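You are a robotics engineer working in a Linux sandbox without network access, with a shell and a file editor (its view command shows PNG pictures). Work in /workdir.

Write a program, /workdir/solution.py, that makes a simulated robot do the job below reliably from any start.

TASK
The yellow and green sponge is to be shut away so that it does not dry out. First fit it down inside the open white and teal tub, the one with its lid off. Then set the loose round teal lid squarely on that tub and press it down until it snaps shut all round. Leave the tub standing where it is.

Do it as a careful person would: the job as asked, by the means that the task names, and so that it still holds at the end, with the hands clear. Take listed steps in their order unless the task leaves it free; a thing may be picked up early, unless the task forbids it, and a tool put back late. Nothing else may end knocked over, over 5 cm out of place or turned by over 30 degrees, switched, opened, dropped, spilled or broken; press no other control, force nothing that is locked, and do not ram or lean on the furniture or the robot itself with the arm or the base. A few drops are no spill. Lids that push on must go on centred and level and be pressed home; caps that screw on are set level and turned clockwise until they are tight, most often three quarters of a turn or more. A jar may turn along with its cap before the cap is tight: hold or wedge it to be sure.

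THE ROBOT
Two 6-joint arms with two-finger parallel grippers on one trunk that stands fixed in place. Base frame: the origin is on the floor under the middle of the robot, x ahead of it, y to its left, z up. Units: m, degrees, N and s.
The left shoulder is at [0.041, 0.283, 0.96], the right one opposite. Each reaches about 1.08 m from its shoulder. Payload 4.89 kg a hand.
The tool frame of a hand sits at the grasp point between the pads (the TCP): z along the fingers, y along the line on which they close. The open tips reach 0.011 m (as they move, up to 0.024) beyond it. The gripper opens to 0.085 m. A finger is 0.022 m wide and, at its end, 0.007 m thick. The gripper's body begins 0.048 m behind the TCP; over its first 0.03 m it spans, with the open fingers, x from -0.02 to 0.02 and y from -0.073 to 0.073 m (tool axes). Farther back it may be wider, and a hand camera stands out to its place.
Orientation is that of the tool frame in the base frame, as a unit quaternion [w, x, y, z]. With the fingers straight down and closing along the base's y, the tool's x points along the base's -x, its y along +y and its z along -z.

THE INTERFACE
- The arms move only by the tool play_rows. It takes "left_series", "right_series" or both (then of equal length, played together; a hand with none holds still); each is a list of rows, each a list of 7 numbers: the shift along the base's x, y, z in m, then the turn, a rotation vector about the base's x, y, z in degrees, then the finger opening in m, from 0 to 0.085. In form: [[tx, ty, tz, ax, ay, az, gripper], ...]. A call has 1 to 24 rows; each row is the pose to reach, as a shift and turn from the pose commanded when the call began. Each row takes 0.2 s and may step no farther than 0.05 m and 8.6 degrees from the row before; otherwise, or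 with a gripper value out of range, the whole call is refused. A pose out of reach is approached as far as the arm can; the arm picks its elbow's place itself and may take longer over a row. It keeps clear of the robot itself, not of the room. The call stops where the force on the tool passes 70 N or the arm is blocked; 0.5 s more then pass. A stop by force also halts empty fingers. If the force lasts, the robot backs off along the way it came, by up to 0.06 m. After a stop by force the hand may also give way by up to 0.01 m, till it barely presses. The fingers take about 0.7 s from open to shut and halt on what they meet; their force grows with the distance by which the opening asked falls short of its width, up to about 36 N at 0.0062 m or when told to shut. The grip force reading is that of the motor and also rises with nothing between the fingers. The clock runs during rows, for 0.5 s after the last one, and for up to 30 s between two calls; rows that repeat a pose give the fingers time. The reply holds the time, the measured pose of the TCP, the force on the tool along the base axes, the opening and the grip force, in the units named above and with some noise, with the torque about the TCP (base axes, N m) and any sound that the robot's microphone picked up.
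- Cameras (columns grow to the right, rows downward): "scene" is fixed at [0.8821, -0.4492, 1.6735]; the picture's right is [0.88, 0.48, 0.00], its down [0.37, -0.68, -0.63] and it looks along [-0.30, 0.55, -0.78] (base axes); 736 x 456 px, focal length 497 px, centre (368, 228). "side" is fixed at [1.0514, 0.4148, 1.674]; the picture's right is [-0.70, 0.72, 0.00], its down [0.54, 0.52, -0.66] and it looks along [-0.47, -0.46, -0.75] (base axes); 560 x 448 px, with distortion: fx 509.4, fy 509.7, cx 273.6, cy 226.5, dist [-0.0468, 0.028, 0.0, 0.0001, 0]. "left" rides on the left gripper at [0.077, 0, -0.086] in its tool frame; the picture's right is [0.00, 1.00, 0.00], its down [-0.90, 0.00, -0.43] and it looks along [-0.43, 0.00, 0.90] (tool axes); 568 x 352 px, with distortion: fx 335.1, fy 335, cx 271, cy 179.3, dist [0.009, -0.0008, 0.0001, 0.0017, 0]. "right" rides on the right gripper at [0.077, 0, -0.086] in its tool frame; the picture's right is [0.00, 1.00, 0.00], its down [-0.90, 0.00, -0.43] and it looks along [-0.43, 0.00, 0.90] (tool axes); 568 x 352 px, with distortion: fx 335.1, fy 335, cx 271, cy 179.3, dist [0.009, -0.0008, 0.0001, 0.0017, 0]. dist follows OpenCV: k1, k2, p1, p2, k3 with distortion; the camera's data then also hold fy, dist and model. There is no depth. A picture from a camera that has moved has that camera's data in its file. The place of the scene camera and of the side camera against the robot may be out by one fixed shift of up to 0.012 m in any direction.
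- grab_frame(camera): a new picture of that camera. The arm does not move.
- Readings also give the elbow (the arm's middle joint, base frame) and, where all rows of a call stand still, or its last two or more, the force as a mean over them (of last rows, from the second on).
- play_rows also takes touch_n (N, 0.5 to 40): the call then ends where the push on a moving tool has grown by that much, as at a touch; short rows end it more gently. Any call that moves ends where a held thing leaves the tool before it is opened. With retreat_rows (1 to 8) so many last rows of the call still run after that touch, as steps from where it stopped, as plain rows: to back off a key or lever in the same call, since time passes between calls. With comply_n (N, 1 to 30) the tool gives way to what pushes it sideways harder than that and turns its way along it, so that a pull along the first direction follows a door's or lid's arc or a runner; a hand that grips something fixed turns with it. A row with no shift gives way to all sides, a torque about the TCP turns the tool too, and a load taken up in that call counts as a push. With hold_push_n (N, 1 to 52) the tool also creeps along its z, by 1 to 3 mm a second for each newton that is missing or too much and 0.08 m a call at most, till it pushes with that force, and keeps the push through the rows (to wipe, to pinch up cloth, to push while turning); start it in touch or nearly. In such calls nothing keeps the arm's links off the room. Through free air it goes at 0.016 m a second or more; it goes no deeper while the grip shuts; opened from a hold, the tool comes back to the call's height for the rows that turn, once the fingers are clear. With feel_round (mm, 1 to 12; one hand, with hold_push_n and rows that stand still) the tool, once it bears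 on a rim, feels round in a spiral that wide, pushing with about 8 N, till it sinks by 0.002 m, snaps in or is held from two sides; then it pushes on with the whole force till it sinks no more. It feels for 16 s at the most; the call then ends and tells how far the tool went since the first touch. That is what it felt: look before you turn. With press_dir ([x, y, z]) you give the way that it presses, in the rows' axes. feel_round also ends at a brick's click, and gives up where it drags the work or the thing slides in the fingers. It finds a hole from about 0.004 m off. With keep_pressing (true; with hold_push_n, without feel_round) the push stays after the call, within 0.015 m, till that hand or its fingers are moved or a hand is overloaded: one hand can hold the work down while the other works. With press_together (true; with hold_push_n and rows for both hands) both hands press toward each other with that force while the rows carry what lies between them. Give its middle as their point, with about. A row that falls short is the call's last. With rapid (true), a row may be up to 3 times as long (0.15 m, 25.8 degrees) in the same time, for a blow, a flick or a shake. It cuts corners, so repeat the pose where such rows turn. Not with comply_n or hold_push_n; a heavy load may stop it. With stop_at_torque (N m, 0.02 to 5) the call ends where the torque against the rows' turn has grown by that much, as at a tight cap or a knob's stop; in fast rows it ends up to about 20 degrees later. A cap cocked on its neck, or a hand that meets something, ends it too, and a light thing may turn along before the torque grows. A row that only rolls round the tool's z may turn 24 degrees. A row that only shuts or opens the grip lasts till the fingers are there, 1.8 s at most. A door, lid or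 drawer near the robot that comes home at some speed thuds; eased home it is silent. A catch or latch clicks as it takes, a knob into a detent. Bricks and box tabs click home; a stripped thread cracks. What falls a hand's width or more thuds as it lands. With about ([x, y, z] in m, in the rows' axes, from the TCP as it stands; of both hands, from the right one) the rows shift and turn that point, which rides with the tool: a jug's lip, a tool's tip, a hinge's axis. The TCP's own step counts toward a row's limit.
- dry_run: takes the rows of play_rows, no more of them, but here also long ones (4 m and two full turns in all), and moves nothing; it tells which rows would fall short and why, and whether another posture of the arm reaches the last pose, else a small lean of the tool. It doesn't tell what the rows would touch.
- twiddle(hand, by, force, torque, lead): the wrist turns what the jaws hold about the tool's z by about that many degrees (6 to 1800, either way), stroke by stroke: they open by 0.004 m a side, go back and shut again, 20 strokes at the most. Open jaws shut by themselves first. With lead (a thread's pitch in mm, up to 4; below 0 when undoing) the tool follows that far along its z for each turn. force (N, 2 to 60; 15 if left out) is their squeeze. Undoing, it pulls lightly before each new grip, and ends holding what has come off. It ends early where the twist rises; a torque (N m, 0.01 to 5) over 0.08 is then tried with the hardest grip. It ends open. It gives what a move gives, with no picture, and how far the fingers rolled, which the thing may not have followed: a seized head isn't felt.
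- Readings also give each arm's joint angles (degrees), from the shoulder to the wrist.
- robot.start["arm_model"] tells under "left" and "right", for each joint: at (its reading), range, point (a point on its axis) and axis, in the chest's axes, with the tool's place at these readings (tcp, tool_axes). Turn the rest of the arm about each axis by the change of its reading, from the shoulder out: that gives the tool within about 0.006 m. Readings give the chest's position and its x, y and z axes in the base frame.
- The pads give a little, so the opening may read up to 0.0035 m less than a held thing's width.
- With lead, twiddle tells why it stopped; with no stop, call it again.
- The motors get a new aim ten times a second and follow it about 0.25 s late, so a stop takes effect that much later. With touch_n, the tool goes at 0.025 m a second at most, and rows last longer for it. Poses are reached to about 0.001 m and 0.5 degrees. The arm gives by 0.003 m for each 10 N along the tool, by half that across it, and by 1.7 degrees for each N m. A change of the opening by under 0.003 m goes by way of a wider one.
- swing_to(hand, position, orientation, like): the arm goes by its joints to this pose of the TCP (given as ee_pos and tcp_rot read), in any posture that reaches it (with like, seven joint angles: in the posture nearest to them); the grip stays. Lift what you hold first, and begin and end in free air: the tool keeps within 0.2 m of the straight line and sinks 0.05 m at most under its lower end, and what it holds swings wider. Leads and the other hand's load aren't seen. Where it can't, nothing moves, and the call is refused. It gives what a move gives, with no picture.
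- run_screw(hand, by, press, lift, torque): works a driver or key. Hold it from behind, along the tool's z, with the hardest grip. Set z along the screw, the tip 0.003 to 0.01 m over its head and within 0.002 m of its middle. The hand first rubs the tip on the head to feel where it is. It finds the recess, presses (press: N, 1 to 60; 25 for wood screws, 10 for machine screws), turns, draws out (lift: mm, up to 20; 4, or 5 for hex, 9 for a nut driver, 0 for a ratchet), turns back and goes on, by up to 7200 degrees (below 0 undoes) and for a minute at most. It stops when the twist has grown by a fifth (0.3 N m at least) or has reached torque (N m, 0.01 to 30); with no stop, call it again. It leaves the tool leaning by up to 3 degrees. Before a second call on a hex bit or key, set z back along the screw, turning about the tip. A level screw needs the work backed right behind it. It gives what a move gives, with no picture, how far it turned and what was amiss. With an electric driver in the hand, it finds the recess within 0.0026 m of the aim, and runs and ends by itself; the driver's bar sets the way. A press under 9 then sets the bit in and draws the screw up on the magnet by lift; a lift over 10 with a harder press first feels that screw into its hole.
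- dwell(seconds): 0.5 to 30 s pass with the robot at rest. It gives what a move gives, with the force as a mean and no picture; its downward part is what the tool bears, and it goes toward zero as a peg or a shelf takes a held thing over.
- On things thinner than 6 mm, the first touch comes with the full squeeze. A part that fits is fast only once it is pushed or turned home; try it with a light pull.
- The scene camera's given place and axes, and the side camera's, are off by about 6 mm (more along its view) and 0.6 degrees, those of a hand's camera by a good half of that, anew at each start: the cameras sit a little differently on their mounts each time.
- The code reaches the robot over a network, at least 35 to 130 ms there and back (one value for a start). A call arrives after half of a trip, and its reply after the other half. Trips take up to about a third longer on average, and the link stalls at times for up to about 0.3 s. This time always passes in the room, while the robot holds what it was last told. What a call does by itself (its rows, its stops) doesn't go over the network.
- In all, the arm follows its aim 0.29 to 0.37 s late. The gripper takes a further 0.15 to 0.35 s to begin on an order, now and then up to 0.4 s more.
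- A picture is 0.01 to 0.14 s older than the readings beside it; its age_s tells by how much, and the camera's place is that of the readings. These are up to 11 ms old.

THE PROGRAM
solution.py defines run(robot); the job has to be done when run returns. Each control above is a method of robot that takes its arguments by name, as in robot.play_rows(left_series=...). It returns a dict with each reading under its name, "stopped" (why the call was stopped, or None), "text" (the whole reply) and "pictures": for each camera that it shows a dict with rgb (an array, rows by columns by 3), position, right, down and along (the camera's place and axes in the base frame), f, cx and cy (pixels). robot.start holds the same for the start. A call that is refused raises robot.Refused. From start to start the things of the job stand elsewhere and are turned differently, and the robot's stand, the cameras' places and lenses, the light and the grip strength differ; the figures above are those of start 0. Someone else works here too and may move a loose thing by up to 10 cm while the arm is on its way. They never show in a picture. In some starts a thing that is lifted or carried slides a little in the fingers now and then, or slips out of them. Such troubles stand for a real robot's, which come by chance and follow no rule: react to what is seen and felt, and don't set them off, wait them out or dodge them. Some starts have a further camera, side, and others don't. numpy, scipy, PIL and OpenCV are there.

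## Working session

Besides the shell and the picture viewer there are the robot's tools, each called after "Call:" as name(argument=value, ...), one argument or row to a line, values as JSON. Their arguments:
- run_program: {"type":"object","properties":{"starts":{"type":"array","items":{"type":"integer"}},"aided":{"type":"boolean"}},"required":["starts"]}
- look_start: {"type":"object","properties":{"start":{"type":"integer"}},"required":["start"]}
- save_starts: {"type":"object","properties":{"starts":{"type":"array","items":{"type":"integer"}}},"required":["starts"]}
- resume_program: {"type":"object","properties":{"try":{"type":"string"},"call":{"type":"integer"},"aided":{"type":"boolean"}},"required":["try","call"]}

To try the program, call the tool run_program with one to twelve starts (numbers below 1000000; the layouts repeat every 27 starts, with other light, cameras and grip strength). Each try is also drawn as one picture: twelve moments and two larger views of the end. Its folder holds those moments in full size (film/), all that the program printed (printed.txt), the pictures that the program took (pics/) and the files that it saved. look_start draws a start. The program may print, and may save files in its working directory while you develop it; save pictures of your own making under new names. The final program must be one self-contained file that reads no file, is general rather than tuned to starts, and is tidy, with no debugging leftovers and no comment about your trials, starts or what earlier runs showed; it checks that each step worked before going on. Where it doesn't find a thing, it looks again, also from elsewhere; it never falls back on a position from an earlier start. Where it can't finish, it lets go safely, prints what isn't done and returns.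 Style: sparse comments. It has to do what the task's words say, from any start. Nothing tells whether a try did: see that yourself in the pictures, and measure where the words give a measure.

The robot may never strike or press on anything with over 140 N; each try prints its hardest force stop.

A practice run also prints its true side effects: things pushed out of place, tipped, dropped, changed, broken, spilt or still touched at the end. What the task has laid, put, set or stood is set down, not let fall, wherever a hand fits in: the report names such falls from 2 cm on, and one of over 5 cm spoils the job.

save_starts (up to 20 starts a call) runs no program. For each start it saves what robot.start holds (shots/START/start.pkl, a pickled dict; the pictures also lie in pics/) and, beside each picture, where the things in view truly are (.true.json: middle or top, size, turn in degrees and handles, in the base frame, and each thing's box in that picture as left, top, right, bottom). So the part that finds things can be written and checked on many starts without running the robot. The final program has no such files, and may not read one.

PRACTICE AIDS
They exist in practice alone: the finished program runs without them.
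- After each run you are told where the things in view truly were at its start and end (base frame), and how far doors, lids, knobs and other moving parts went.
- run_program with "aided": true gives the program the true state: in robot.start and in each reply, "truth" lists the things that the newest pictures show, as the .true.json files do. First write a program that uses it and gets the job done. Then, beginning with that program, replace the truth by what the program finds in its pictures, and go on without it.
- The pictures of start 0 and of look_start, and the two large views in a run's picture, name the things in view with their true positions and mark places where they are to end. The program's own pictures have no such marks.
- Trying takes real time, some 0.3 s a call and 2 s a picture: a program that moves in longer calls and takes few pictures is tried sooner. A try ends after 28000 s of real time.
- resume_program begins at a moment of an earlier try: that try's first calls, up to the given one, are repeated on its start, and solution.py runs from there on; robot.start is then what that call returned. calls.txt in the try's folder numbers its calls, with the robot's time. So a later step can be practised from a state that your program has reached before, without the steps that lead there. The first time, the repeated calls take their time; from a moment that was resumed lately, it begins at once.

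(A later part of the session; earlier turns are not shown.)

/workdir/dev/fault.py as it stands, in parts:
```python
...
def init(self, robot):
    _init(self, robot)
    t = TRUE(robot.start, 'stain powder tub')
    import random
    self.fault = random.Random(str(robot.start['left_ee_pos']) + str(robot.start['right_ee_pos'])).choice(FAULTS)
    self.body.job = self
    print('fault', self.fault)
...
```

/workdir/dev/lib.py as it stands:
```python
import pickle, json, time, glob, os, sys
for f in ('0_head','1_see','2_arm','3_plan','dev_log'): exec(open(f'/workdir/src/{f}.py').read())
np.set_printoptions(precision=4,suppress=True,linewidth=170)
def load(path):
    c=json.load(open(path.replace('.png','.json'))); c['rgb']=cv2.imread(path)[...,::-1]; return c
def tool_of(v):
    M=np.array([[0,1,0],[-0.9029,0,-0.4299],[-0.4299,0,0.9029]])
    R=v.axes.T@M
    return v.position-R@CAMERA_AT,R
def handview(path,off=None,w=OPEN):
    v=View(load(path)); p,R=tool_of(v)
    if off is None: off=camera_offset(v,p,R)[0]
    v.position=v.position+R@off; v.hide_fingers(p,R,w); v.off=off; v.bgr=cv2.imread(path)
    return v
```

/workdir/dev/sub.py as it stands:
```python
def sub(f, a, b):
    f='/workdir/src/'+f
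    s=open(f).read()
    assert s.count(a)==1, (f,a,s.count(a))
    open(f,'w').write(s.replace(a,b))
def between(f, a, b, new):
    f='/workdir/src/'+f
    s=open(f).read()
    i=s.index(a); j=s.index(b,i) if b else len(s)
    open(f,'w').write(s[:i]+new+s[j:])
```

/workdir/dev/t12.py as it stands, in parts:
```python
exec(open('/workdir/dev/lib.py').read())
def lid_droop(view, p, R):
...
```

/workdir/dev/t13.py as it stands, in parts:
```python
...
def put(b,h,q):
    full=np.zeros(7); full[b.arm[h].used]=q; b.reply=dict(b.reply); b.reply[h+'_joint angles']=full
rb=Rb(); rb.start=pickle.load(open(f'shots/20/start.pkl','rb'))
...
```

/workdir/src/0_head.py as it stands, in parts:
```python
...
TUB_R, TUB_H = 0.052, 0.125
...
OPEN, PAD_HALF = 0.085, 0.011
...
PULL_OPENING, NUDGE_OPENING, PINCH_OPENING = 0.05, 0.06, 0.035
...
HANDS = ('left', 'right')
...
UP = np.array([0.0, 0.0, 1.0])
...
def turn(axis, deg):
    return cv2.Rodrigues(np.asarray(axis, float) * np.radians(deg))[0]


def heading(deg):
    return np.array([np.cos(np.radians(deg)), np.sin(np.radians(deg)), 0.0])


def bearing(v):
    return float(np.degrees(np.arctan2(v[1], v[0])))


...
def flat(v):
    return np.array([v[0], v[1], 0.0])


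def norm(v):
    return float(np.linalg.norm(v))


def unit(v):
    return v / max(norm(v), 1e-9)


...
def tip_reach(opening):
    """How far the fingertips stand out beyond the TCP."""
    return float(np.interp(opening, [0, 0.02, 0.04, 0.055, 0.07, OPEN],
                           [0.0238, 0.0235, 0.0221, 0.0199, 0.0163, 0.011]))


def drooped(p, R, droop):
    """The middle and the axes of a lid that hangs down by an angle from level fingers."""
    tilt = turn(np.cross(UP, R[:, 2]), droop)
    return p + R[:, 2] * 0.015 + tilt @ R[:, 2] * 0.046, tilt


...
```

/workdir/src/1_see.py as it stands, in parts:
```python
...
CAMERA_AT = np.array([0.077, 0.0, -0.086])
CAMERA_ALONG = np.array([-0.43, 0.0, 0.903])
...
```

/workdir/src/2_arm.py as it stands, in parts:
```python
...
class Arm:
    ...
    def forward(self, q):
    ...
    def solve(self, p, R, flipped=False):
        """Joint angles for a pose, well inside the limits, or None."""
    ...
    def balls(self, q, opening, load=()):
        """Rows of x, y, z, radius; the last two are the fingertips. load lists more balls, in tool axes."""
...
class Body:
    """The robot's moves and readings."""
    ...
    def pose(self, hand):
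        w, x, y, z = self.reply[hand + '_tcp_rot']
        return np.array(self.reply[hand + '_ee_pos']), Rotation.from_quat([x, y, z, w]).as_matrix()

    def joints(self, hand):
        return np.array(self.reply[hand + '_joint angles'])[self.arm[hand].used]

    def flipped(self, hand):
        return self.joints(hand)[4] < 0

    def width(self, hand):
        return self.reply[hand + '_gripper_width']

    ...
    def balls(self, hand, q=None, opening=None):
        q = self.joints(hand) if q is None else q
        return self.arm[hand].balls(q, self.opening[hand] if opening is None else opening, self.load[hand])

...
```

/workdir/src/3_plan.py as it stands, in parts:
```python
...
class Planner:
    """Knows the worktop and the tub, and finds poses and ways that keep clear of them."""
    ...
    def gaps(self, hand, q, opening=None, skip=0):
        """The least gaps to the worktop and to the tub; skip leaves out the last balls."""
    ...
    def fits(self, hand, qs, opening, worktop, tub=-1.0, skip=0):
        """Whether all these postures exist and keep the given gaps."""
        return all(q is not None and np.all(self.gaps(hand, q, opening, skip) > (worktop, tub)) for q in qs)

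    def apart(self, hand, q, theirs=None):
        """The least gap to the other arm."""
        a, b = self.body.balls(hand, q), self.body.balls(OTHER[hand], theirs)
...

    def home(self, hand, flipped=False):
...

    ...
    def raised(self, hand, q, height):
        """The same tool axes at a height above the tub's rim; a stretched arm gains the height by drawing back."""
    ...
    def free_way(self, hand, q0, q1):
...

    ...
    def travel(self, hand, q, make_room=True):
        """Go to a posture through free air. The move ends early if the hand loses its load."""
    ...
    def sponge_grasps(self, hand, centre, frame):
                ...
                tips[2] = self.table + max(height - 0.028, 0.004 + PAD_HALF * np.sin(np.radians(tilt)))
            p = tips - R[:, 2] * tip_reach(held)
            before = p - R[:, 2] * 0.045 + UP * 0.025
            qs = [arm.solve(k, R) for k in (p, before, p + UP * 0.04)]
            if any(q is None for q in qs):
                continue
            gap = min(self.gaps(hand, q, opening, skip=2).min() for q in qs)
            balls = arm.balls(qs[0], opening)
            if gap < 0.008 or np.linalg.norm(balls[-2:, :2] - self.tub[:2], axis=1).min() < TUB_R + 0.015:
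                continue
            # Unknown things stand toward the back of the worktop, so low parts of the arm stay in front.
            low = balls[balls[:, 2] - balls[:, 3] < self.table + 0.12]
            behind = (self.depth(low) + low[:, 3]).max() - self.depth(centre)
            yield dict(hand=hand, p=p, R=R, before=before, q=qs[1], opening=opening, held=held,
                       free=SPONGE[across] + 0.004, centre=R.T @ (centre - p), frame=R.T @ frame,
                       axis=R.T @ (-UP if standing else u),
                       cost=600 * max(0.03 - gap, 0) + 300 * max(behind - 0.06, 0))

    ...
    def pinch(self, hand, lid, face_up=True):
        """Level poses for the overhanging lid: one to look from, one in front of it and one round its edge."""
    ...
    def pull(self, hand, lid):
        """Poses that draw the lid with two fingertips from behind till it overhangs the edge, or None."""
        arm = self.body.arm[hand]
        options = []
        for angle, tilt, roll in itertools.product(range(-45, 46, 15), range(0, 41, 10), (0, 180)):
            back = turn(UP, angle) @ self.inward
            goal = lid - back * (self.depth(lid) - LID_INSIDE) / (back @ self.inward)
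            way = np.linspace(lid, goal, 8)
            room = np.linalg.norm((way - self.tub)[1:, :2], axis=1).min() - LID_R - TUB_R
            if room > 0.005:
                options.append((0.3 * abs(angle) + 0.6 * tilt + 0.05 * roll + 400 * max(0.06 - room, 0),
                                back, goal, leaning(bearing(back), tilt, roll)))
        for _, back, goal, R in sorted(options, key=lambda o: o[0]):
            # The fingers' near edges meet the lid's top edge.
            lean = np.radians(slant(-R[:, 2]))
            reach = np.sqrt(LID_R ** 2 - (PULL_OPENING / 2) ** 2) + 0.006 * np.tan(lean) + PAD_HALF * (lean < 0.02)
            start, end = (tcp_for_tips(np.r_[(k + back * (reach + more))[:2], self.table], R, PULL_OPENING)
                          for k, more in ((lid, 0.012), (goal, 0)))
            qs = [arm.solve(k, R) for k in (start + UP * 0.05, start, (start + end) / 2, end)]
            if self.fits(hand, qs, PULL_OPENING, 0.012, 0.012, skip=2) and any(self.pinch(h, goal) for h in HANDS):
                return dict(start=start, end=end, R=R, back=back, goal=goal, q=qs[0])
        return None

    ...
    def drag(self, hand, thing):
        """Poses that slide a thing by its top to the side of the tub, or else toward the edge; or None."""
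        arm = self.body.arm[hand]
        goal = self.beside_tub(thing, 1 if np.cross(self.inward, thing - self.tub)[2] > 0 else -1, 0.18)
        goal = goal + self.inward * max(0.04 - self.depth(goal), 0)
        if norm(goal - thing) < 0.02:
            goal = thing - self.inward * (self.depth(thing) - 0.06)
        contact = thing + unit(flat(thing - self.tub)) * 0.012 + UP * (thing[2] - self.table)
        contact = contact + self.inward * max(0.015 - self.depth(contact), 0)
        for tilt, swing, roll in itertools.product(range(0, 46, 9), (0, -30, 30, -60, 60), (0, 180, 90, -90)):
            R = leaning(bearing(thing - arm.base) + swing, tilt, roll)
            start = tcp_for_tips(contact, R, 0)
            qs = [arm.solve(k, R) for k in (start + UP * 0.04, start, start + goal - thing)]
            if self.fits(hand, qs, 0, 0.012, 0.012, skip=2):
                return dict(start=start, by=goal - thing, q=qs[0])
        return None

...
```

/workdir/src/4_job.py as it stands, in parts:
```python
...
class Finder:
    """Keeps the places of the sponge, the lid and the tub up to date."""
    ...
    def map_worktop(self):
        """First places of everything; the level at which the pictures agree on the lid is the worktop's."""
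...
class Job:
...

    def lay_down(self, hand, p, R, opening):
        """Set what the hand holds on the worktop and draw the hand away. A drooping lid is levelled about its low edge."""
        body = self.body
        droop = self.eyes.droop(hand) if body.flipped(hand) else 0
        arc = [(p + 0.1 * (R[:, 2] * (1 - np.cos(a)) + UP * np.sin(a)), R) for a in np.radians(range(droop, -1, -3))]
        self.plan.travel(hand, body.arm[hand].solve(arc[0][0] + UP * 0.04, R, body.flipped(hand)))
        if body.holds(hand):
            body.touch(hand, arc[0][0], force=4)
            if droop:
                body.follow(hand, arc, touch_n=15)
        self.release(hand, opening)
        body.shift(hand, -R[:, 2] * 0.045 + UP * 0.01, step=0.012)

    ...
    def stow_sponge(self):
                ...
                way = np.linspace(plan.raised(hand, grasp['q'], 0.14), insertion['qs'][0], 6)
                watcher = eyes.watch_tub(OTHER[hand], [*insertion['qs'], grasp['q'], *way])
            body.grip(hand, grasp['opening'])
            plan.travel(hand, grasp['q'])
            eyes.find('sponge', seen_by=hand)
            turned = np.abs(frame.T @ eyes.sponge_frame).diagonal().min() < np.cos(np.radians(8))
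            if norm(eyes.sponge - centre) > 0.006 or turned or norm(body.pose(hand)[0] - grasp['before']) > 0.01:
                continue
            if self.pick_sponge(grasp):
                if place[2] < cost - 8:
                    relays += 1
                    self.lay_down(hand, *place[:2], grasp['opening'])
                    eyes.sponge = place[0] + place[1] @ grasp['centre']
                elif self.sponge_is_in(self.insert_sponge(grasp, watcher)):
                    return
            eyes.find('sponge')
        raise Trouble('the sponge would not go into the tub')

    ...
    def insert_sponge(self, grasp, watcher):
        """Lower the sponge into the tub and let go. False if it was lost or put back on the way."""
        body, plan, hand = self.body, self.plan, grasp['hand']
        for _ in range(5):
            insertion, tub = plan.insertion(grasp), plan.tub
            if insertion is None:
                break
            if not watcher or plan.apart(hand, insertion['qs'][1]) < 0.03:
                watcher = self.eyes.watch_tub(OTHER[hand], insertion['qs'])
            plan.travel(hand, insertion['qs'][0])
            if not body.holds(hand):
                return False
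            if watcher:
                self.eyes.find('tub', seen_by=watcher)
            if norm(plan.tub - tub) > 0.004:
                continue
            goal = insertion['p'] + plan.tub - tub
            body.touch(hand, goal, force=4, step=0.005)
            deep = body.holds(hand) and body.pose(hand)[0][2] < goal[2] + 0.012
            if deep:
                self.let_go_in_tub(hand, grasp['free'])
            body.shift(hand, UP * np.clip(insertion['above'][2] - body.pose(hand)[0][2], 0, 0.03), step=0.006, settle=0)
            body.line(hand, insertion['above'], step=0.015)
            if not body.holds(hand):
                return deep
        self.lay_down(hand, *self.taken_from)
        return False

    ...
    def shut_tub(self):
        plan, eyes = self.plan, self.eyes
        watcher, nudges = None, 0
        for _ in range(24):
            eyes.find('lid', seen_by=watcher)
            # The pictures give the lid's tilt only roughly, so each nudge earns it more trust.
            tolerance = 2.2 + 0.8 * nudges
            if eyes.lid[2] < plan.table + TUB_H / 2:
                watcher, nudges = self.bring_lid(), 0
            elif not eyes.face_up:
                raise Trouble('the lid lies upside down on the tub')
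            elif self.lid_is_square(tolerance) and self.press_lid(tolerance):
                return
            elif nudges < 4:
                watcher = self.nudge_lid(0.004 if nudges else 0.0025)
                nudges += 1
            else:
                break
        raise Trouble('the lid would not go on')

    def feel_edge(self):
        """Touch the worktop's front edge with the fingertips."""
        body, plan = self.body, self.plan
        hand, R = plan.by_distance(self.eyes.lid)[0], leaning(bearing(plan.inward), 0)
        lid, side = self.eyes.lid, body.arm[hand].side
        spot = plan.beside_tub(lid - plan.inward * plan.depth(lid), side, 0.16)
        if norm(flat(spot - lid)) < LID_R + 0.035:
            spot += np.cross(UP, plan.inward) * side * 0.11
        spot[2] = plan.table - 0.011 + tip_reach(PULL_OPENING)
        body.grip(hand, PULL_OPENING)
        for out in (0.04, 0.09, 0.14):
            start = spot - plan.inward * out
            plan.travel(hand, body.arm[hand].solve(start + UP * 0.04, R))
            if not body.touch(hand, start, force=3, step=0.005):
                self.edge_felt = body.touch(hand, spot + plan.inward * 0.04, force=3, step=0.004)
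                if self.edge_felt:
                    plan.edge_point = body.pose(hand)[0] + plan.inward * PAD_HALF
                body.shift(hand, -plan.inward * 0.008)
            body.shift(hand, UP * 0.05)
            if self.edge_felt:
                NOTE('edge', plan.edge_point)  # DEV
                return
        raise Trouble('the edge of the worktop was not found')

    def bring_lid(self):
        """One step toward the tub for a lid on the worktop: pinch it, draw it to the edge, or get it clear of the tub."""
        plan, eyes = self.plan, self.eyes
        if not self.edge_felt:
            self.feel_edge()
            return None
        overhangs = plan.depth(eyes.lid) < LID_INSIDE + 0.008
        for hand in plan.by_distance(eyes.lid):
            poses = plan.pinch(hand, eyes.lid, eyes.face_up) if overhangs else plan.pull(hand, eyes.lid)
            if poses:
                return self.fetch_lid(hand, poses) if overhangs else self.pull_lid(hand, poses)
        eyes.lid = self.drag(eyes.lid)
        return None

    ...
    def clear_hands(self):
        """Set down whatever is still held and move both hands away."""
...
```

```bash
cd /workdir && nproc && python3 - <<'E'
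exec(open('/workdir/dev/sub.py').read())
between('3_plan.py','    def free_way(self','    def travel(','''    def free_way(self, hand, q0, q1, slack):
        ends = np.min([(0.045, 0.028), self.gaps(hand, q0), self.gaps(hand, q1)], axis=0)
        room, gap = ends - np.maximum(slack * ends, 0.003), min(0.03, self.apart(hand, q0) - 0.003)
        return all(np.all(self.gaps(hand, q) >= room) and self.apart(hand, q) >= gap for q in np.linspace(q0, q1, 16))

    def route(self, hand, q):
        """Postures that lead to q, or None. Low poses are left and entered vertically; a load stays over the worktop."""
        q0 = self.body.joints(hand)
        heights = ((-0.02, -0.02), (0.14, -0.02), (-0.02, 0.14), (0.14, 0.14), (0.22, 0.22))
        for slack, (height, lower) in itertools.product((0, 0.5), heights):
            up, over = self.raised(hand, q0, height), self.raised(hand, q, lower)
            routes = [[up, over, q]]
            if height > 0.2 and not self.body.load[hand]:
                routes.append([up, np.r_[self.home(hand, q[4] < 0)[:5], (q0[5] + q[5]) / 2], over, q])
            for route in routes:
                if all(self.free_way(hand, a, b, slack) for a, b in zip([q0] + route, route)):
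                    return [k for k in route[:-1] if min(norm(k - q0), norm(k - q)) > 1] + [q]
        return None

''')
E
cat > dev/fake.py <<'E'
"""Kinematic stand-in: runs the job logic with true places, no physics."""
import os
os.environ['OMP_NUM_THREADS']=os.environ['OPENBLAS_NUM_THREADS']='1'
exec(open('/workdir/dev/lib.py').read())
exec(open('/workdir/src/4_job.py').read())
import inspect, traceback
cv2.setNumThreads(1)
EDGE=[.68,.695,.73,.725,.675,.675,.755,.69,.69,.665,.74,.73,.615,.615,.75,.635,.64,.62,.635,.675,.68,.7,.675,.685,.665,.615,.66]
VERB=False
def NOTE(*a):
    if VERB: print(*a)
def LOG(*a): pass
class W: pass
def ik(arm,q,p,R):
    q=q.copy()
    for _ in range(40):
        p1,R1,points,axes=arm.forward(q)
        e=np.r_[p-p1,0.3*cv2.Rodrigues(R@R1.T)[0].ravel()]
        if norm(e)<1e-5: return q,True
        J=np.r_[np.cross(axes,p1-points).T,0.3*axes.T]
        q=q+np.degrees(np.linalg.solve(J.T@J+1e-5*np.eye(6),J.T@e))
    return q,norm(e)<1e-3
def put(b,h,q):
    full=np.zeros(7); full[b.arm[h].used]=q; p,R=b.arm[h].forward(q)[:2]; x,y,z,w=Rotation.from_matrix(R).as_quat()
    b.reply={**b.reply,h+'_joint angles':full,h+'_ee_pos':p,h+'_tcp_rot':[w,x,y,z]}
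def callers(): 
    f=sys._getframe(); out=[]
    while f: out.append(f.f_code.co_name); f=f.f_back
    return out
def play(b,hand,rows,**o):
    W.calls+=1
    if W.move and W.calls>=W.when: W.move()
    p0,R0=b.pose(hand); q=b.joints(hand); c=callers(); stop=False
    for r in rows:
        p=p0+r[:3]; R=turn(r[3:6],1)@R0
        if 'touch' in c:
            tip=p+R[:,2]*tip_reach(b.opening[hand])
            if 'feel_edge' in c and tip[0]+PAD_HALF>W.edge and tip[2]<0.858: stop=True
            if 'pull_lid' in c and tip[2]<0.858+PAD_HALF*abs(R[2,0]): stop=True
            if 'press' in c and tip[2]<0.987: stop=True
        q,ok=ik(b.arm[hand],q,p,R)
        if not ok: W.notes.add('short:'+[k for k in c if k in dir(Job)][0])
        if np.any(q<b.arm[hand].range[:,0]) or np.any(q>b.arm[hand].range[:,1]): W.notes.add('limit:'+[k for k in c if k in dir(Job)][0])
        if W.plan.table:
            t=W.plan.tub; W.plan.tub=W.tub
            g=W.plan.gaps(hand,q,skip=2); W.plan.tub=t
            who=[k for k in c if k in dir(Job)][0] if any(k in dir(Job) for k in c) else 'map'
            if 'travel' in c: who+='/travel'
            if not b.load[hand] or 'travel' in c:
                if g[0]<-0.002 and not b.load[hand]: W.notes.add('table:'+who)
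                if g[1]<-0.002 and who not in('let_go_in_tub','insert_sponge','press_lid','lay_lid','release'): W.notes.add('tub:'+who)
            if W.plan.apart(hand,q)<0.005: W.notes.add('arms:'+who)
        if stop: break
    put(b,hand,q); b.reply[hand+'_gripper_width']=rows[-1][6]; b.reply['text']='heard snap' if 'press' in c else ''
    if VERB: print('  play',hand,[k for k in c if k in dir(Job) or k in dir(Finder)][:2],b.pose(hand)[0],q.round())
    return not stop
Body.play=play
Body.swing=lambda b,h,q: put(b,h,q)
Body.view=lambda b,c,r: c
Body.look=lambda b,c: c
Body.holds=lambda b,h: bool(b.load[h])
def where(thing): return {'tub':W.tub,'sponge':W.sponge,'lid':W.lid}[thing]
def measure(e,thing,hand,guess,**o):
    p,R=e.body.pose(hand); d=R.T@(where(thing)-p)-CAMERA_AT
    if unit(d)@CAMERA_ALONG<0.85 or norm(d)>0.5: return False
    if thing=='tub': e.plan.tub=W.tub.copy()
    elif thing=='sponge': e.sponge,e.sponge_frame=W.sponge.copy(),W.frame
    else: e.lid,e.lid_normal=W.lid.copy(),W.normal
    return True
Finder.measure=measure
Finder.spot=lambda e,thing,views:[where(thing).copy()]
def spot_lid(v,z): return [(2-abs(z-0.863),np.r_[W.lid[:2],z])]
def spot_edge(v,z,b): return np.array([W.edge,0,z]),np.array([1.,0,0])
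def fit_droop(*a): return 3
def sponge_at_mouth(*a): return (1e-3,0)
Finder.held_lid=lambda e,v,h,d: drooped(*e.body.pose(h),d)[0]
Finder.tub_unmoved=lambda e,v: norm(W.tub-e.plan.tub)<0.003
def after(name,f):
    old=getattr(Job,name)
    def new(j,*a):
        r=old(j,*a); f(j,r,*a); return r
    new.__name__=name; setattr(Job,name,new)
def picked(j,r,g): W.grasp=g; W.touched.add('sponge')
def laid(j,r,hand,p,R,o):
    if not j.body.flipped(hand): W.sponge,W.frame=p+R@W.grasp['centre'],R@W.grasp['frame']; W.notes.add('relay')
def pulled(j,r,h,pull): W.lid=W.lid+j.eyes.lid-W.lid if norm(W.lid-pull['goal']-pull['back']*((W.lid-pull['goal'])@pull['back']))<0.02 else W.lid; W.touched.add('lid')
def dragged(j,r,t):
    k='lid' if t[2]<0.868 else 'sponge'; W.notes.add('drag '+k)
    if norm(getattr(W,k)-t)<0.03: setattr(W,k,getattr(W,k)+r-t)
def lay(j,r,*a):
    W.touched|={'tub','lid'}
    if j.eyes.lid[2]>0.9: W.lid=j.eyes.lid; W.normal=unit(UP+0.1*unit(flat(W.lid-W.tub)))
def nudged(j,r,*a): W.lid=W.tub.copy(); W.normal=UP
for n,f in (('pick_sponge',picked),('lay_down',laid),('pull_lid',pulled),('drag',dragged),('lay_lid',lay),('nudge_lid',nudged)): after(n,f)
class Rb: pass
LIDS={}
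def scenario(seed):
    rng=np.random.default_rng(seed); s=seed%27
    rb=Rb(); rb.start=pickle.load(open(f'/workdir/shots/{s}/start.pkl','rb'))
    th={t['name']:t for f in glob.glob(f'/workdir/shots/{s}/pics/*.true.json') for t in json.load(open(f))['things']}
    W.edge=EDGE[s]; W.tub=np.r_[th['stain powder tub']['centre'][:2],0.983]
    c=np.array(th['sponge']['corners']); W.frame=turn(UP,bearing(max([flat(c[1]-c[0]),flat(c[2]-c[1])],key=norm)))
    W.sponge=np.r_[th['sponge']['centre'][:2],0.8735]
    W.lid=np.r_[th['lid']['centre'][:2],0.863] if 'lid' in th else np.array([W.edge+0.145,0.2,0.863])
    W.normal=UP; W.calls=0; W.notes=set(); W.touched=set()
    thing=rng.choice(['tub','sponge','lid']); rad=dict(tub=0.052,sponge=0.05,lid=0.055)
    while True:
        d=heading(rng.uniform(0,360))*rng.uniform(0.04,0.1); p=where(thing)+d
        if p[0]-W.edge>rad[thing] and p[0]-W.edge<0.28 and all(norm(flat(p-where(k)))>rad[k]+rad[thing]+0.01 for k in rad if k!=thing): break
    def move():
        W.move=None
        if thing not in W.touched:
            setattr(W,thing,p)
            if thing=='sponge': W.frame=turn(UP,rng.uniform(-30,30))@W.frame
    W.move=move; W.when=0 if not STALE else rng.integers(0,{'sponge':9,'tub':40,'lid':40}[thing])
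    j=Job(rb); W.plan=j.plan; t=time.time(); res='ok'
    for h in HANDS: put(j.body,h,j.body.joints(h))
    try:
        j.eyes.map_worktop(); j.stow_sponge(); j.shut_tub(); j.clear_hands()
    except Exception as e:
        res='FAIL '+repr(e)+' '+'>'.join(f.name for f in traceback.extract_tb(e.__traceback__)[1:] if f.name!='new')
        if VERB: traceback.print_exc()
    return f'{seed} {thing} {d[:2].round(3)} tub {W.tub[:2].round(3)} when {W.when} calls {W.calls} {res} {sorted(W.notes)} {time.time()-t:.0f}s'
STALE=os.environ.get('STALE')=='1'
if __name__=='__main__':
    if len(sys.argv)==2:
        VERB=True; print(scenario(int(sys.argv[1])))
    else:
        import multiprocessing as mp
        with mp.Pool(os.cpu_count()) as pool:
            for r in pool.imap(scenario,range(int(sys.argv[1]),int(sys.argv[2]))): print(r,flush=True)
E
timeout 500 python3 dev/fake.py 0 16
```

```text
2
0 lid [-0.005  0.042] tub [0.735 0.004] when 0 calls 92 ok [] 2s
1 sponge [ 0.046 -0.015] tub [ 0.863 -0.033] when 0 calls 92 ok [] 2s
2 lid [-0.027  0.085] tub [0.928 0.112] when 0 calls 94 ok [] 3s
3 lid [0.007 0.088] tub [ 0.894 -0.056] when 0 calls 93 ok [] 2s
4 lid [0.067 0.037] tub [ 0.87 -0.04] when 0 calls 110 ok ['relay'] 3s
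5 lid [-0.01   0.042] tub [0.82  0.023] when 0 calls 95 ok [] 3s
6 sponge [ 0.024 -0.033] tub [ 0.886 -0.095] when 0 calls 93 ok [] 2s
7 lid [ 0.069 -0.052] tub [0.776 0.083] when 0 calls 95 ok [] 3s
8 lid [ 0.059 -0.005] tub [ 0.895 -0.036] when 0 calls 93 ok [] 2s
9 sponge [-0.017  0.074] tub [0.895 0.02 ] when 0 calls 92 ok [] 3s
10 lid [0.024 0.087] tub [ 0.945 -0.091] when 0 calls 92 ok [] 2s
11 tub [0.048 0.009] tub [0.889 0.057] when 0 calls 101 ok [] 3s
12 sponge [ 0.049 -0.017] tub [0.703 0.108] when 0 calls 92 ok [] 3s
13 lid [ 0.054 -0.07 ] tub [0.723 0.055] when 0 calls 92 ok ['tub:pull_lid'] 2s
14 tub [ 0.05 -0.06] tub [0.858 0.008] when 0 calls 106 ok ['relay'] 3s
15 lid [0.071 0.021] tub [0.778 0.031] when 0 calls 94 ok [] 3s
```

```bash
cd /workdir && STALE=1 timeout 570 python3 dev/fake.py 100 460 > /tmp/f1.txt; wc -l /tmp/f1.txt; grep -v "ok \[\]" /tmp/f1.txt | grep -v "ok \['relay'\]" | cut -c1-220
```

```text
360 /tmp/f1.txt
103 sponge [0.008 0.05 ] tub [ 0.879 -0.059] when 2 calls 100 ok ['drag sponge'] 3s
110 sponge [-0.082 -0.006] tub [0.928 0.112] when 8 calls 107 ok ['drag lid'] 4s
115 sponge [-0.058 -0.044] tub [0.776 0.083] when 6 calls 106 ok ['drag lid'] 4s
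120 tub [0.052 0.019] tub [0.755 0.127] when 34 calls 94 ok ['tub:pull_lid'] 3s
132 lid [ 0.067 -0.061] tub [0.79  0.054] when 5 calls 93 ok ['tub:pull_lid'] 3s
135 sponge [-0.018  0.092] tub [0.735 0.004] when 4 calls 118 ok ['drag sponge', 'relay'] 5s
137 sponge [-0.01   0.065] tub [0.928 0.112] when 7 calls 107 ok ['drag lid'] 3s
149 tub [-0.004  0.053] tub [0.804 0.121] when 3 calls 101 ok ['drag lid'] 3s
153 lid [-0.045 -0.013] tub [0.83  0.093] when 37 calls 40 FAIL Trouble('the left arm found no free way') shut_tub>bring_lid>pull_lid>travel [] 2s
157 tub [ 0.041 -0.049] tub [ 0.92  -0.108] when 10 calls 94 ok ['tub:pick_sponge'] 2s
159 lid [-0.055 -0.028] tub [0.79  0.054] when 32 calls 101 ok ['drag lid'] 4s
162 sponge [0.008 0.078] tub [0.735 0.004] when 0 calls 96 ok ['drag sponge'] 3s
164 sponge [-0.038  0.049] tub [0.928 0.112] when 0 calls 112 ok ['drag lid'] 3s
167 lid [-0.044 -0.06 ] tub [0.82  0.023] when 4 calls 104 ok ['drag lid'] 4s
191 tub [ 0.012 -0.044] tub [0.94  0.068] when 38 calls 104 ok ['drag lid'] 4s
193 sponge [0.03  0.032] tub [ 0.87 -0.04] when 4 calls 118 ok ['drag sponge', 'relay'] 4s
196 tub [ 0.042 -0.021] tub [0.818 0.062] when 35 calls 105 ok ['drag lid'] 4s
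202 tub [-0.022 -0.054] tub [0.701 0.001] when 13 calls 91 ok ['tub:insert_sponge/travel'] 3s
208 lid [-0.022 -0.048] tub [0.786 0.02 ] when 38 calls 114 ok ['drag lid'] 4s
212 tub [-0.019  0.066] tub [0.851 0.075] when 22 calls 103 ok ['drag lid'] 4s
213 tub [-0.051  0.039] tub [0.739 0.093] when 26 calls 102 ok ['drag lid'] 3s
214 tub [-0.038  0.02 ] tub [0.789 0.086] when 3 calls 100 ok ['drag lid'] 4s
218 sponge [-0.072 -0.051] tub [0.928 0.112] when 8 calls 107 ok ['drag lid'] 4s
223 sponge [-0.068  0.043] tub [0.776 0.083] when 7 calls 107 ok ['drag lid'] 4s
234 sponge [ 0.005 -0.091] tub [0.83  0.093] when 7 calls 106 ok ['drag lid'] 4s
250 sponge [-0.025 -0.037] tub [0.776 0.083] when 1 calls 101 ok ['drag lid'] 3s
261 sponge [0.036 0.077] tub [0.83  0.093] when 3 calls 101 ok ['drag lid'] 3s
274 sponge [0.009 0.067] tub [ 0.87 -0.04] when 8 calls 122 ok ['drag sponge', 'relay'] 5s
284 tub [0.076 0.009] tub [0.884 0.077] when 25 calls 93 ok ['tub:pull_lid'] 3s
288 tub [ 0.036 -0.036] tub [0.866 0.057] when 29 calls 104 ok ['drag lid'] 4s
312 tub [-0.048  0.056] tub [0.73  0.087] when 21 calls 102 ok ['drag lid'] 4s
315 sponge [ 0.044 -0.04 ] tub [0.83  0.093] when 7 calls 106 ok ['drag lid'] 4s
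322 tub [-0.056  0.008] tub [0.771 0.074] when 12 calls 101 ok ['drag lid'] 3s
353 tub [0.08  0.027] tub [1.008 0.139] when 31 calls 104 ok ['drag lid'] 3s
360 lid [ 0.07  -0.062] tub [0.895 0.02 ] when 37 calls 107 ok ['drag lid'] 3s
362 lid [-0.044 -0.029] tub [0.841 0.048] when 5 calls 111 ok ['drag lid'] 3s
366 tub [-0.031 -0.028] tub [0.747 0.003] when 5 calls 94 ok ['tub:stow_sponge/travel'] 3s
380 sponge [0.002 0.071] tub [0.928 0.112] when 1 calls 117 ok ['drag lid'] 3s
385 lid [ 0.064 -0.073] tub [0.776 0.083] when 12 calls 97 ok ['tub:pull_lid'] 3s
396 sponge [0.021 0.085] tub [0.83  0.093] when 3 calls 102 ok ['drag lid'] 3s
397 lid [ 0.019 -0.069] tub [0.786 0.02 ] when 17 calls 102 ok ['drag lid'] 3s
399 lid [-0.018 -0.072] tub [0.75 0.03] when 27 calls 103 ok ['drag lid'] 3s
402 lid [ 0.037 -0.04 ] tub [0.79  0.054] when 10 calls 101 ok ['drag lid'] 3s
412 lid [-0.05 -0.  ] tub [0.776 0.083] when 28 calls 104 ok ['drag lid'] 3s
419 lid [ 0.013 -0.067] tub [0.808 0.068] when 39 calls 112 ok ['drag lid'] 3s
423 sponge [ 0.063 -0.029] tub [0.83  0.093] when 5 calls 102 ok ['drag lid'] 3s
424 tub [-0.001  0.056] tub [0.785 0.076] when 29 calls 94 ok ['tub:pull_lid', 'tub:shut_tub', 'tub:shut_tub/travel'] 3s
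439 sponge [-0.09  -0.033] tub [0.776 0.083] when 8 calls 107 ok ['drag lid'] 3s
```

```bash
cd /workdir && STALE=1 python3 dev/fake.py 153 2>&1 | tail -22 | cut -c1-200; STALE=1 python3 dev/fake.py 385 2>&1 | grep -A3 -B3 "pull_lid" | cut -c1-200 | head -30
```

```text
  play right ['let_go_in_tub', 'insert_sponge'] [0.8223 0.0878 0.9981] [ 24.  50.  49. 123.  86.  -9.]
  play right ['insert_sponge', 'stow_sponge'] [0.8223 0.0878 1.0281] [ 24.  49.  46. 119.  86.  -9.]
  play right ['insert_sponge', 'stow_sponge'] [0.8395 0.0993 1.0943] [ 24.  55.  26. 105.  86.  -8.]
  play right ['find', 'sponge_is_in'] [ 0.4998 -0.3599  1.1899] [-10.  -9.  91.  82.  90. -10.]
  play right ['find', 'sponge_is_in'] [ 0.4998 -0.3599  1.1899] [-10.  -9.  91.  82.  90. -10.]
  play left ['find', 'sponge_is_in'] [0.7544 0.1251 1.0985] [ 10.  20.  88. 142.  83. 170.]
mouth 0.001 0
  play left ['find', 'shut_tub'] [0.7015 0.224  0.9785] [  2.  17. 111. 163.  82. 168.]
  play left ['feel_edge', 'bring_lid'] [0.7015 0.224  0.9785] [  2.  17. 111. 163.  82. 168.]
  play left ['feel_edge', 'bring_lid'] [0.6123 0.2489 0.9602] [  3.  13. 104. 122.  89.  24.]
  play left ['feel_edge', 'bring_lid'] [0.595 0.253 0.963] [  4.  12. 103. 116.  90.   4.]
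  play left ['feel_edge', 'bring_lid'] [0.595  0.253  0.9076] [  4.  16. 108. 124.  90.   4.]
  play left ['feel_edge', 'bring_lid'] [0.595  0.253  0.8676] [  4.  20. 110. 130.  90.   4.]
  play left ['feel_edge', 'bring_lid'] [0.6255 0.253  0.8676] [  3.  23. 105. 128.  90.   3.]
  play left ['feel_edge', 'bring_lid'] [0.6175 0.253  0.8676] [  3.  22. 106. 129.  90.   3.]
  play left ['feel_edge', 'bring_lid'] [0.6175 0.253  0.9176] [  3.  18. 103. 121.  90.   3.]
edge [0.6365 0.253  0.8676]
  play left ['find', 'shut_tub'] [0.6175 0.253  0.9176] [  3.  18. 103. 121.  90.   3.]
  play left ['find', 'shut_tub'] [0.6175 0.253  0.963 ] [  3.  15. 100. 115.  90.   3.]
  play left ['find', 'shut_tub'] [0.7809 0.1997 1.0047] [  7.  37.  61.  98.  90. -10.]
  play left ['pull_lid', 'bring_lid'] [0.7809 0.1997 1.0047] [  7.  37.  61.  98.  90. -10.]
153 lid [-0.045 -0.013] tub [0.83  0.093] when 37 calls 40 FAIL Trouble('the left arm found no free way') shut_tub>bring_lid>pull_lid>travel [] 2s
  play left ['find', 'shut_tub'] [0.6725 0.243  0.9176] [  4.  25.  94. 118.  90.   4.]
  play left ['find', 'shut_tub'] [0.6725 0.243  0.963 ] [  4.  22.  90. 112.  90.   4.]
  play left ['find', 'shut_tub'] [0.8838 0.2073 0.9785] [ -4.  46.  56. 107.  55.  98.]
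  play left ['pull_lid', 'bring_lid'] [0.8838 0.2073 0.9785] [ -4.  46.  56. 107.  55.  98.]
  play left ['pull_lid', 'bring_lid'] [0.8838 0.2073 1.123 ] [-4. 45. 37. 87. 55. 98.]
  play left ['pull_lid', 'bring_lid'] [0.9421 0.089  0.968 ] [  6.  52.  55. 140.  66. -26.]
  play left ['pull_lid', 'bring_lid'] [0.9419 0.084  0.963 ] [  7.  53.  56. 142.  67. -31.]
  play left ['pull_lid', 'bring_lid'] [0.9419 0.084  0.9309] [  7.  54.  57. 145.  67. -31.]
  play left ['pull_lid', 'bring_lid'] [0.9419 0.084  0.9009] [  7.  56.  58. 148.  67. -31.]
  play left ['pull_lid', 'bring_lid'] [0.9419 0.084  0.8789] [  7.  58.  59. 150.  67. -31.]
table error -0.0019997239202349526 True 39.99999999999999 -45.0
  play left ['pull_lid', 'bring_lid'] [0.9419 0.084  0.8819] [  7.  58.  59. 150.  67. -31.]
  play left ['pull_lid', 'bring_lid'] [0.7729 0.253  0.8819] [ -7.  34. 104. 165.  59. -45.]
  play left ['pull_lid', 'bring_lid'] [0.7447 0.2811 0.8819] [-11.  31. 109. 165.  58. -48.]
  play left ['pull_lid', 'bring_lid'] [0.7482 0.2776 0.8819] [-10.  31. 109. 165.  58. -48.]
  play left ['pull_lid', 'bring_lid'] [0.7482 0.2776 0.9319] [-10.  26. 107. 159.  58. -48.]
  play left ['find', 'shut_tub'] [0.7482 0.2776 0.9319] [-10.  26. 107. 159.  58. -48.]
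  play left ['find', 'shut_tub'] [0.7482 0.2776 0.963 ] [-10.  23. 106. 154.  58. -48.]
  play left ['find', 'shut_tub'] [0.7114 0.3152 1.0047] [ -3.  23.  82. 105.  90. -12.]
--
press 20 True -0.0020869994892813715
  play left ['press_lid', 'shut_tub'] [0.7759 0.083  1.0618] [ 15.  43.  42.  85.  90. -10.]
  play left ['clear_hands'] [0.4999 0.36   1.1901] [-10.  -9.  91.  82.  90. -10.]
385 lid [ 0.064 -0.073] tub [0.776 0.083] when 12 calls 97 ok ['tub:pull_lid'] 3s
```

```bash
cd /workdir && cat > /tmp/dbg.py <<'E'
import sys; sys.argv=['x']; 
src=open('/workdir/dev/fake.py').read().split("if __name__")[0]; exec(src)
old=Planner.route
def route(P,h,q):
    r=old(P,h,q)
    if r is None:
        q0=P.body.joints(h); print(q0,q,P.body.arm[h].forward(q)[0],P.gaps(h,q0),P.gaps(h,q),P.apart(h,q))
        for z in (-0.02,0.14,0.22):
            up=P.raised(h,q0,z); over=P.raised(h,q,z); print(z,up,over,P.body.arm[h].forward(over)[0],P.free_way(h,q0,up,.5),P.free_way(h,up,over,.5),P.free_way(h,over,q,.5))
            print([P.gaps(h,k).round(3) for k in np.linspace(over,q,8)])
    return r
Planner.route=route
print(scenario(int(os.environ['S'])))
E
STALE=1 S=153 python3 /tmp/dbg.py | head -8
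```

```text
[  7.1582   5.7949 106.0975 160.7927  77.9235 169.6622] [ 10.4271  19.9341  87.7664 142.0447  82.8236 169.6446] [0.7544 0.1251 1.0985] [0.2874 0.1876] [0.2295 0.102 ] -0.00484798978099437
-0.02 [  7.1582   5.7949 106.0975 160.7927  77.9235 169.6622] [ 10.4271  19.9341  87.7664 142.0447  82.8236 169.6446] [0.7544 0.1251 1.0985] True False True
[array([0.229, 0.102]), array([0.229, 0.102]), array([0.229, 0.102]), array([0.229, 0.102]), array([0.229, 0.102]), array([0.229, 0.102]), array([0.229, 0.102]), array([0.229, 0.102])]
0.14 [  7.1582   5.7949 106.0975 160.7927  77.9235 169.6622] [ 10.4275  19.0199  85.2974 138.662   82.8242 169.6444] [0.7544 0.1251 1.123 ] True False False
[array([0.254, 0.125]), array([0.25 , 0.122]), array([0.247, 0.119]), array([0.243, 0.115]), array([0.24 , 0.112]), array([0.236, 0.109]), array([0.233, 0.105]), array([0.229, 0.102])]
0.22 [  7.1582   3.7556 101.1536 153.8096  77.9234 169.6622] [ 10.4272  17.3664  75.6727 127.3856  82.8233 169.6448] [0.7544 0.1251 1.203 ] True False False
[array([0.334, 0.203]), array([0.319, 0.188]), array([0.304, 0.173]), array([0.289, 0.158]), array([0.274, 0.144]), array([0.259, 0.129]), array([0.244, 0.115]), array([0.229, 0.102])]
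[  6.7478  36.6389  61.3165  97.9526  89.9952 -10.2361] [  5.1489  32.8371  90.7101 147.4476  71.3214 -35.8487] [0.7795 0.1428 0.9313] [0.126  0.0331] [0.054  0.0063] 0.4879077600552958
```

```bash
cd /workdir && python3 - <<'E'
exec(open('/workdir/dev/sub.py').read())
sub('3_plan.py','''    def free_way(self''','''    def open_above(self, hand, q, opening):
        """Whether the hand can come down to this posture past the tub."""
        return self.fits(hand, [q, self.raised(hand, q, -0.02), self.raised(hand, q, 0.03)], opening, 0, 0.01)

    def free_way(self''')
sub('3_plan.py','''            qs = [arm.solve(k, R) for k in (start + UP * 0.05, start, (start + end) / 2, end)]
            if self.fits(hand, qs, PULL_OPENING, 0.012, 0.012, skip=2) and any(self.pinch(h, goal) for h in HANDS):
''','''            qs = [arm.solve(k, R) for k in (start + UP * 0.05, *np.linspace(start, end, 7))]
            if (self.fits(hand, qs, PULL_OPENING, 0.012, 0.01, skip=2) and self.open_above(hand, qs[0], PULL_OPENING)
                    and any(self.pinch(h, goal) for h in HANDS)):
''')
sub('3_plan.py','''            qs = [arm.solve(k, R) for k in (start + UP * 0.04, start, start + goal - thing)]
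            if self.fits(hand, qs, 0, 0.012, 0.012, skip=2):
''','''            qs = [arm.solve(k, R) for k in (start + UP * 0.04, *np.linspace(start, start + goal - thing, 5))]
            if self.fits(hand, qs, 0, 0.012, 0.01, skip=2) and self.open_above(hand, qs[0], 0):
''')
sub('3_plan.py','''            if gap < 0.008 or np.linalg.norm(balls[-2:, :2] - self.tub[:2], axis=1).min() < TUB_R + 0.015:
                continue
''','''            tips_clear = np.linalg.norm(balls[-2:, :2] - self.tub[:2], axis=1).min() > TUB_R + 0.015
            if gap < 0.008 or not tips_clear or not self.open_above(hand, qs[1], opening):
                continue
''')
E
python3 - <<'E'
import json,glob
for s in range(27):
    th={t['name']:t for f in glob.glob(f'/workdir/shots/{s}/pics/*.true.json') for t in json.load(open(f))['things']}
    print(s, th['lid']['centre'][:2] if 'lid' in th else None, end='; ')
E
grep -h -m1 -o "lid\[[^]]*\]" runs/01[69]_start*/log.txt runs/01[69]_start*/printed.txt 2>/dev/null | head -0; for s in $(seq 0 26); do for f in runs/*_start$s/log.txt runs/*_start$s/printed.txt runs/*_start$((s+27))/log.txt; do [ -f $f ] && grep -m1 -o "lid\[[^]]*\]" $f; done 2>/dev/null | sort | uniq -c | sort -rn | head -1 | sed "s/^/$s /"; done
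```

```text
0 None; 1 None; 2 None; 3 None; 4 None; 5 None; 6 None; 7 None; 8 None; 9 None; 10 None; 11 None; 12 [0.77, 0.25]; 13 None; 14 None; 15 None; 16 None; 17 None; 18 None; 19 None; 20 None; 21 None; 22 None; 23 None; 24 None; 25 None; 26 None; 0       3 lid[0.82, 0.2, 0.863]
1       4 lid[0.82, 0.2, 0.863]
2       3 lid[0.87, 0.25, 0.863]
3       2 lid[0.87, 0.2, 0.863]
4       3 lid[0.82, 0.2, 0.863]
5       4 lid[0.82, 0.2, 0.863]
6       4 lid[0.87, 0.2, 0.863]
7       2 lid[0.82, 0.25, 0.863]
8       2 lid[0.82, 0.2, 0.863]
9       3 lid[0.82, 0.25, 0.863]
10       2 lid[0.87, 0.15, 0.863]
11       1 lid[0.87, 0.2, 0.863]
12       2 lid[0.77, 0.25, 0.863]
13       2 lid[0.77, 0.2, 0.863]
14       2 lid[0.87, 0.25, 0.863]
15       1 lid[0.77, 0.2, 0.863]
16       1 lid[0.77, 0.25, 0.863]
17       1 lid[0.77, 0.15, 0.863]
18       1 lid[0.77, 0.25, 0.863]
19       2 lid[0.82, 0.2, 0.863]
20       3 lid[0.82, 0.2, 0.863]
21       1 lid[0.82, 0.2, 0.863]
22       2 lid[0.82, 0.2, 0.863]
23       1 lid[0.82, 0.25, 0.863]
24       1 lid[0.82, 0.25, 0.863]
25       1 lid[0.77, 0.25, 0.863]
26       1 lid[0.82, 0.2, 0.863]
```

```bash
cd /workdir && python3 - <<'E'
s=open('dev/fake.py').read()
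s=s.replace("LIDS={}","LIDS=[(82,20),(82,20),(87,25),(87,20),(82,20),(82,20),(87,20),(82,25),(82,20),(82,25),(87,15),(87,20),(77,25),(77,20),(87,25),(77,20),(77,25),(77,15),(77,25),(82,20),(82,20),(82,20),(82,20),(82,25),(82,25),(77,25),(82,20)]")
s=s.replace("W.lid=np.r_[th['lid']['centre'][:2],0.863] if 'lid' in th else np.array([W.edge+0.145,0.2,0.863])","W.lid=np.r_[np.array(LIDS[s])/100,0.863]")
s=s.replace("        if thing not in W.touched:","        if thing not in W.touched and seed>=27:")
open('dev/fake.py','w').write(s)
E
STALE=1 timeout 570 python3 dev/fake.py 0 330 > /tmp/f1.txt; wc -l /tmp/f1.txt; head -27 /tmp/f1.txt | grep -v "ok \[\]"; echo; tail -n +28 /tmp/f1.txt | grep -v "ok \[\]" | grep -v "ok \['relay'\]" | cut -c1-220
```

```text
330 /tmp/f1.txt
4 lid [0.067 0.037] tub [ 0.87 -0.04] when 37 calls 110 ok ['relay'] 3s

39 lid [-0.047 -0.012] tub [0.703 0.108] when 20 calls 101 ok ['drag lid'] 3s
49 tub [-0.053 -0.035] tub [ 0.826 -0.094] when 14 calls 94 ok ['tub:insert_sponge/travel'] 2s
54 tub [0.066 0.069] tub [0.801 0.073] when 8 calls 104 ok ['drag lid'] 3s
59 lid [ 0.022 -0.042] tub [0.82  0.023] when 23 calls 104 ok ['drag lid'] 4s
81 tub [0.023 0.092] tub [0.758 0.096] when 17 calls 104 ok ['drag lid'] 3s
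93 lid [-0.065 -0.018] tub [0.703 0.108] when 39 calls 113 ok ['drag lid'] 4s
94 tub [ 0.02  -0.081] tub [ 0.743 -0.026] when 9 calls 90 ok ['tub:insert_sponge/travel', 'tub:pick_sponge', 'tub:stow_sponge/travel'] 2s
103 sponge [0.008 0.05 ] tub [ 0.879 -0.059] when 2 calls 100 ok ['drag sponge'] 2s
120 tub [0.052 0.019] tub [0.755 0.127] when 34 calls 94 ok ['tub:pull_lid'] 3s
124 lid [-0.001 -0.079] tub [0.847 0.066] when 31 calls 100 ok ['drag lid'] 3s
132 lid [ 0.029 -0.08 ] tub [0.79  0.054] when 5 calls 101 ok ['drag lid'] 3s
135 sponge [-0.018  0.092] tub [0.735 0.004] when 4 calls 118 ok ['drag sponge', 'relay'] 5s
142 tub [0.062 0.049] tub [0.838 0.132] when 0 calls 103 ok ['drag lid'] 3s
157 tub [ 0.041 -0.049] tub [ 0.92  -0.108] when 10 calls 94 ok ['tub:pick_sponge'] 2s
162 sponge [0.008 0.078] tub [0.735 0.004] when 0 calls 96 ok ['drag sponge'] 3s
167 lid [-0.044 -0.06 ] tub [0.82  0.023] when 4 calls 104 ok ['drag lid'] 4s
169 lid [-0.013 -0.05 ] tub [0.776 0.083] when 19 calls 103 ok ['drag lid'] 3s
193 sponge [0.03  0.032] tub [ 0.87 -0.04] when 4 calls 118 ok ['drag sponge', 'relay'] 4s
202 tub [-0.022 -0.054] tub [0.701 0.001] when 13 calls 91 ok ['tub:insert_sponge/travel'] 3s
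203 tub [0.007 0.059] tub [0.815 0.127] when 31 calls 92 ok ['tub:pull_lid', 'tub:shut_tub', 'tub:shut_tub/travel'] 3s
208 lid [-0.022 -0.048] tub [0.786 0.02 ] when 38 calls 114 ok ['drag lid'] 4s
274 sponge [0.009 0.067] tub [ 0.87 -0.04] when 8 calls 122 ok ['drag sponge', 'relay'] 6s
312 tub [-0.048  0.056] tub [0.73  0.087] when 21 calls 103 ok ['drag lid'] 4s
```

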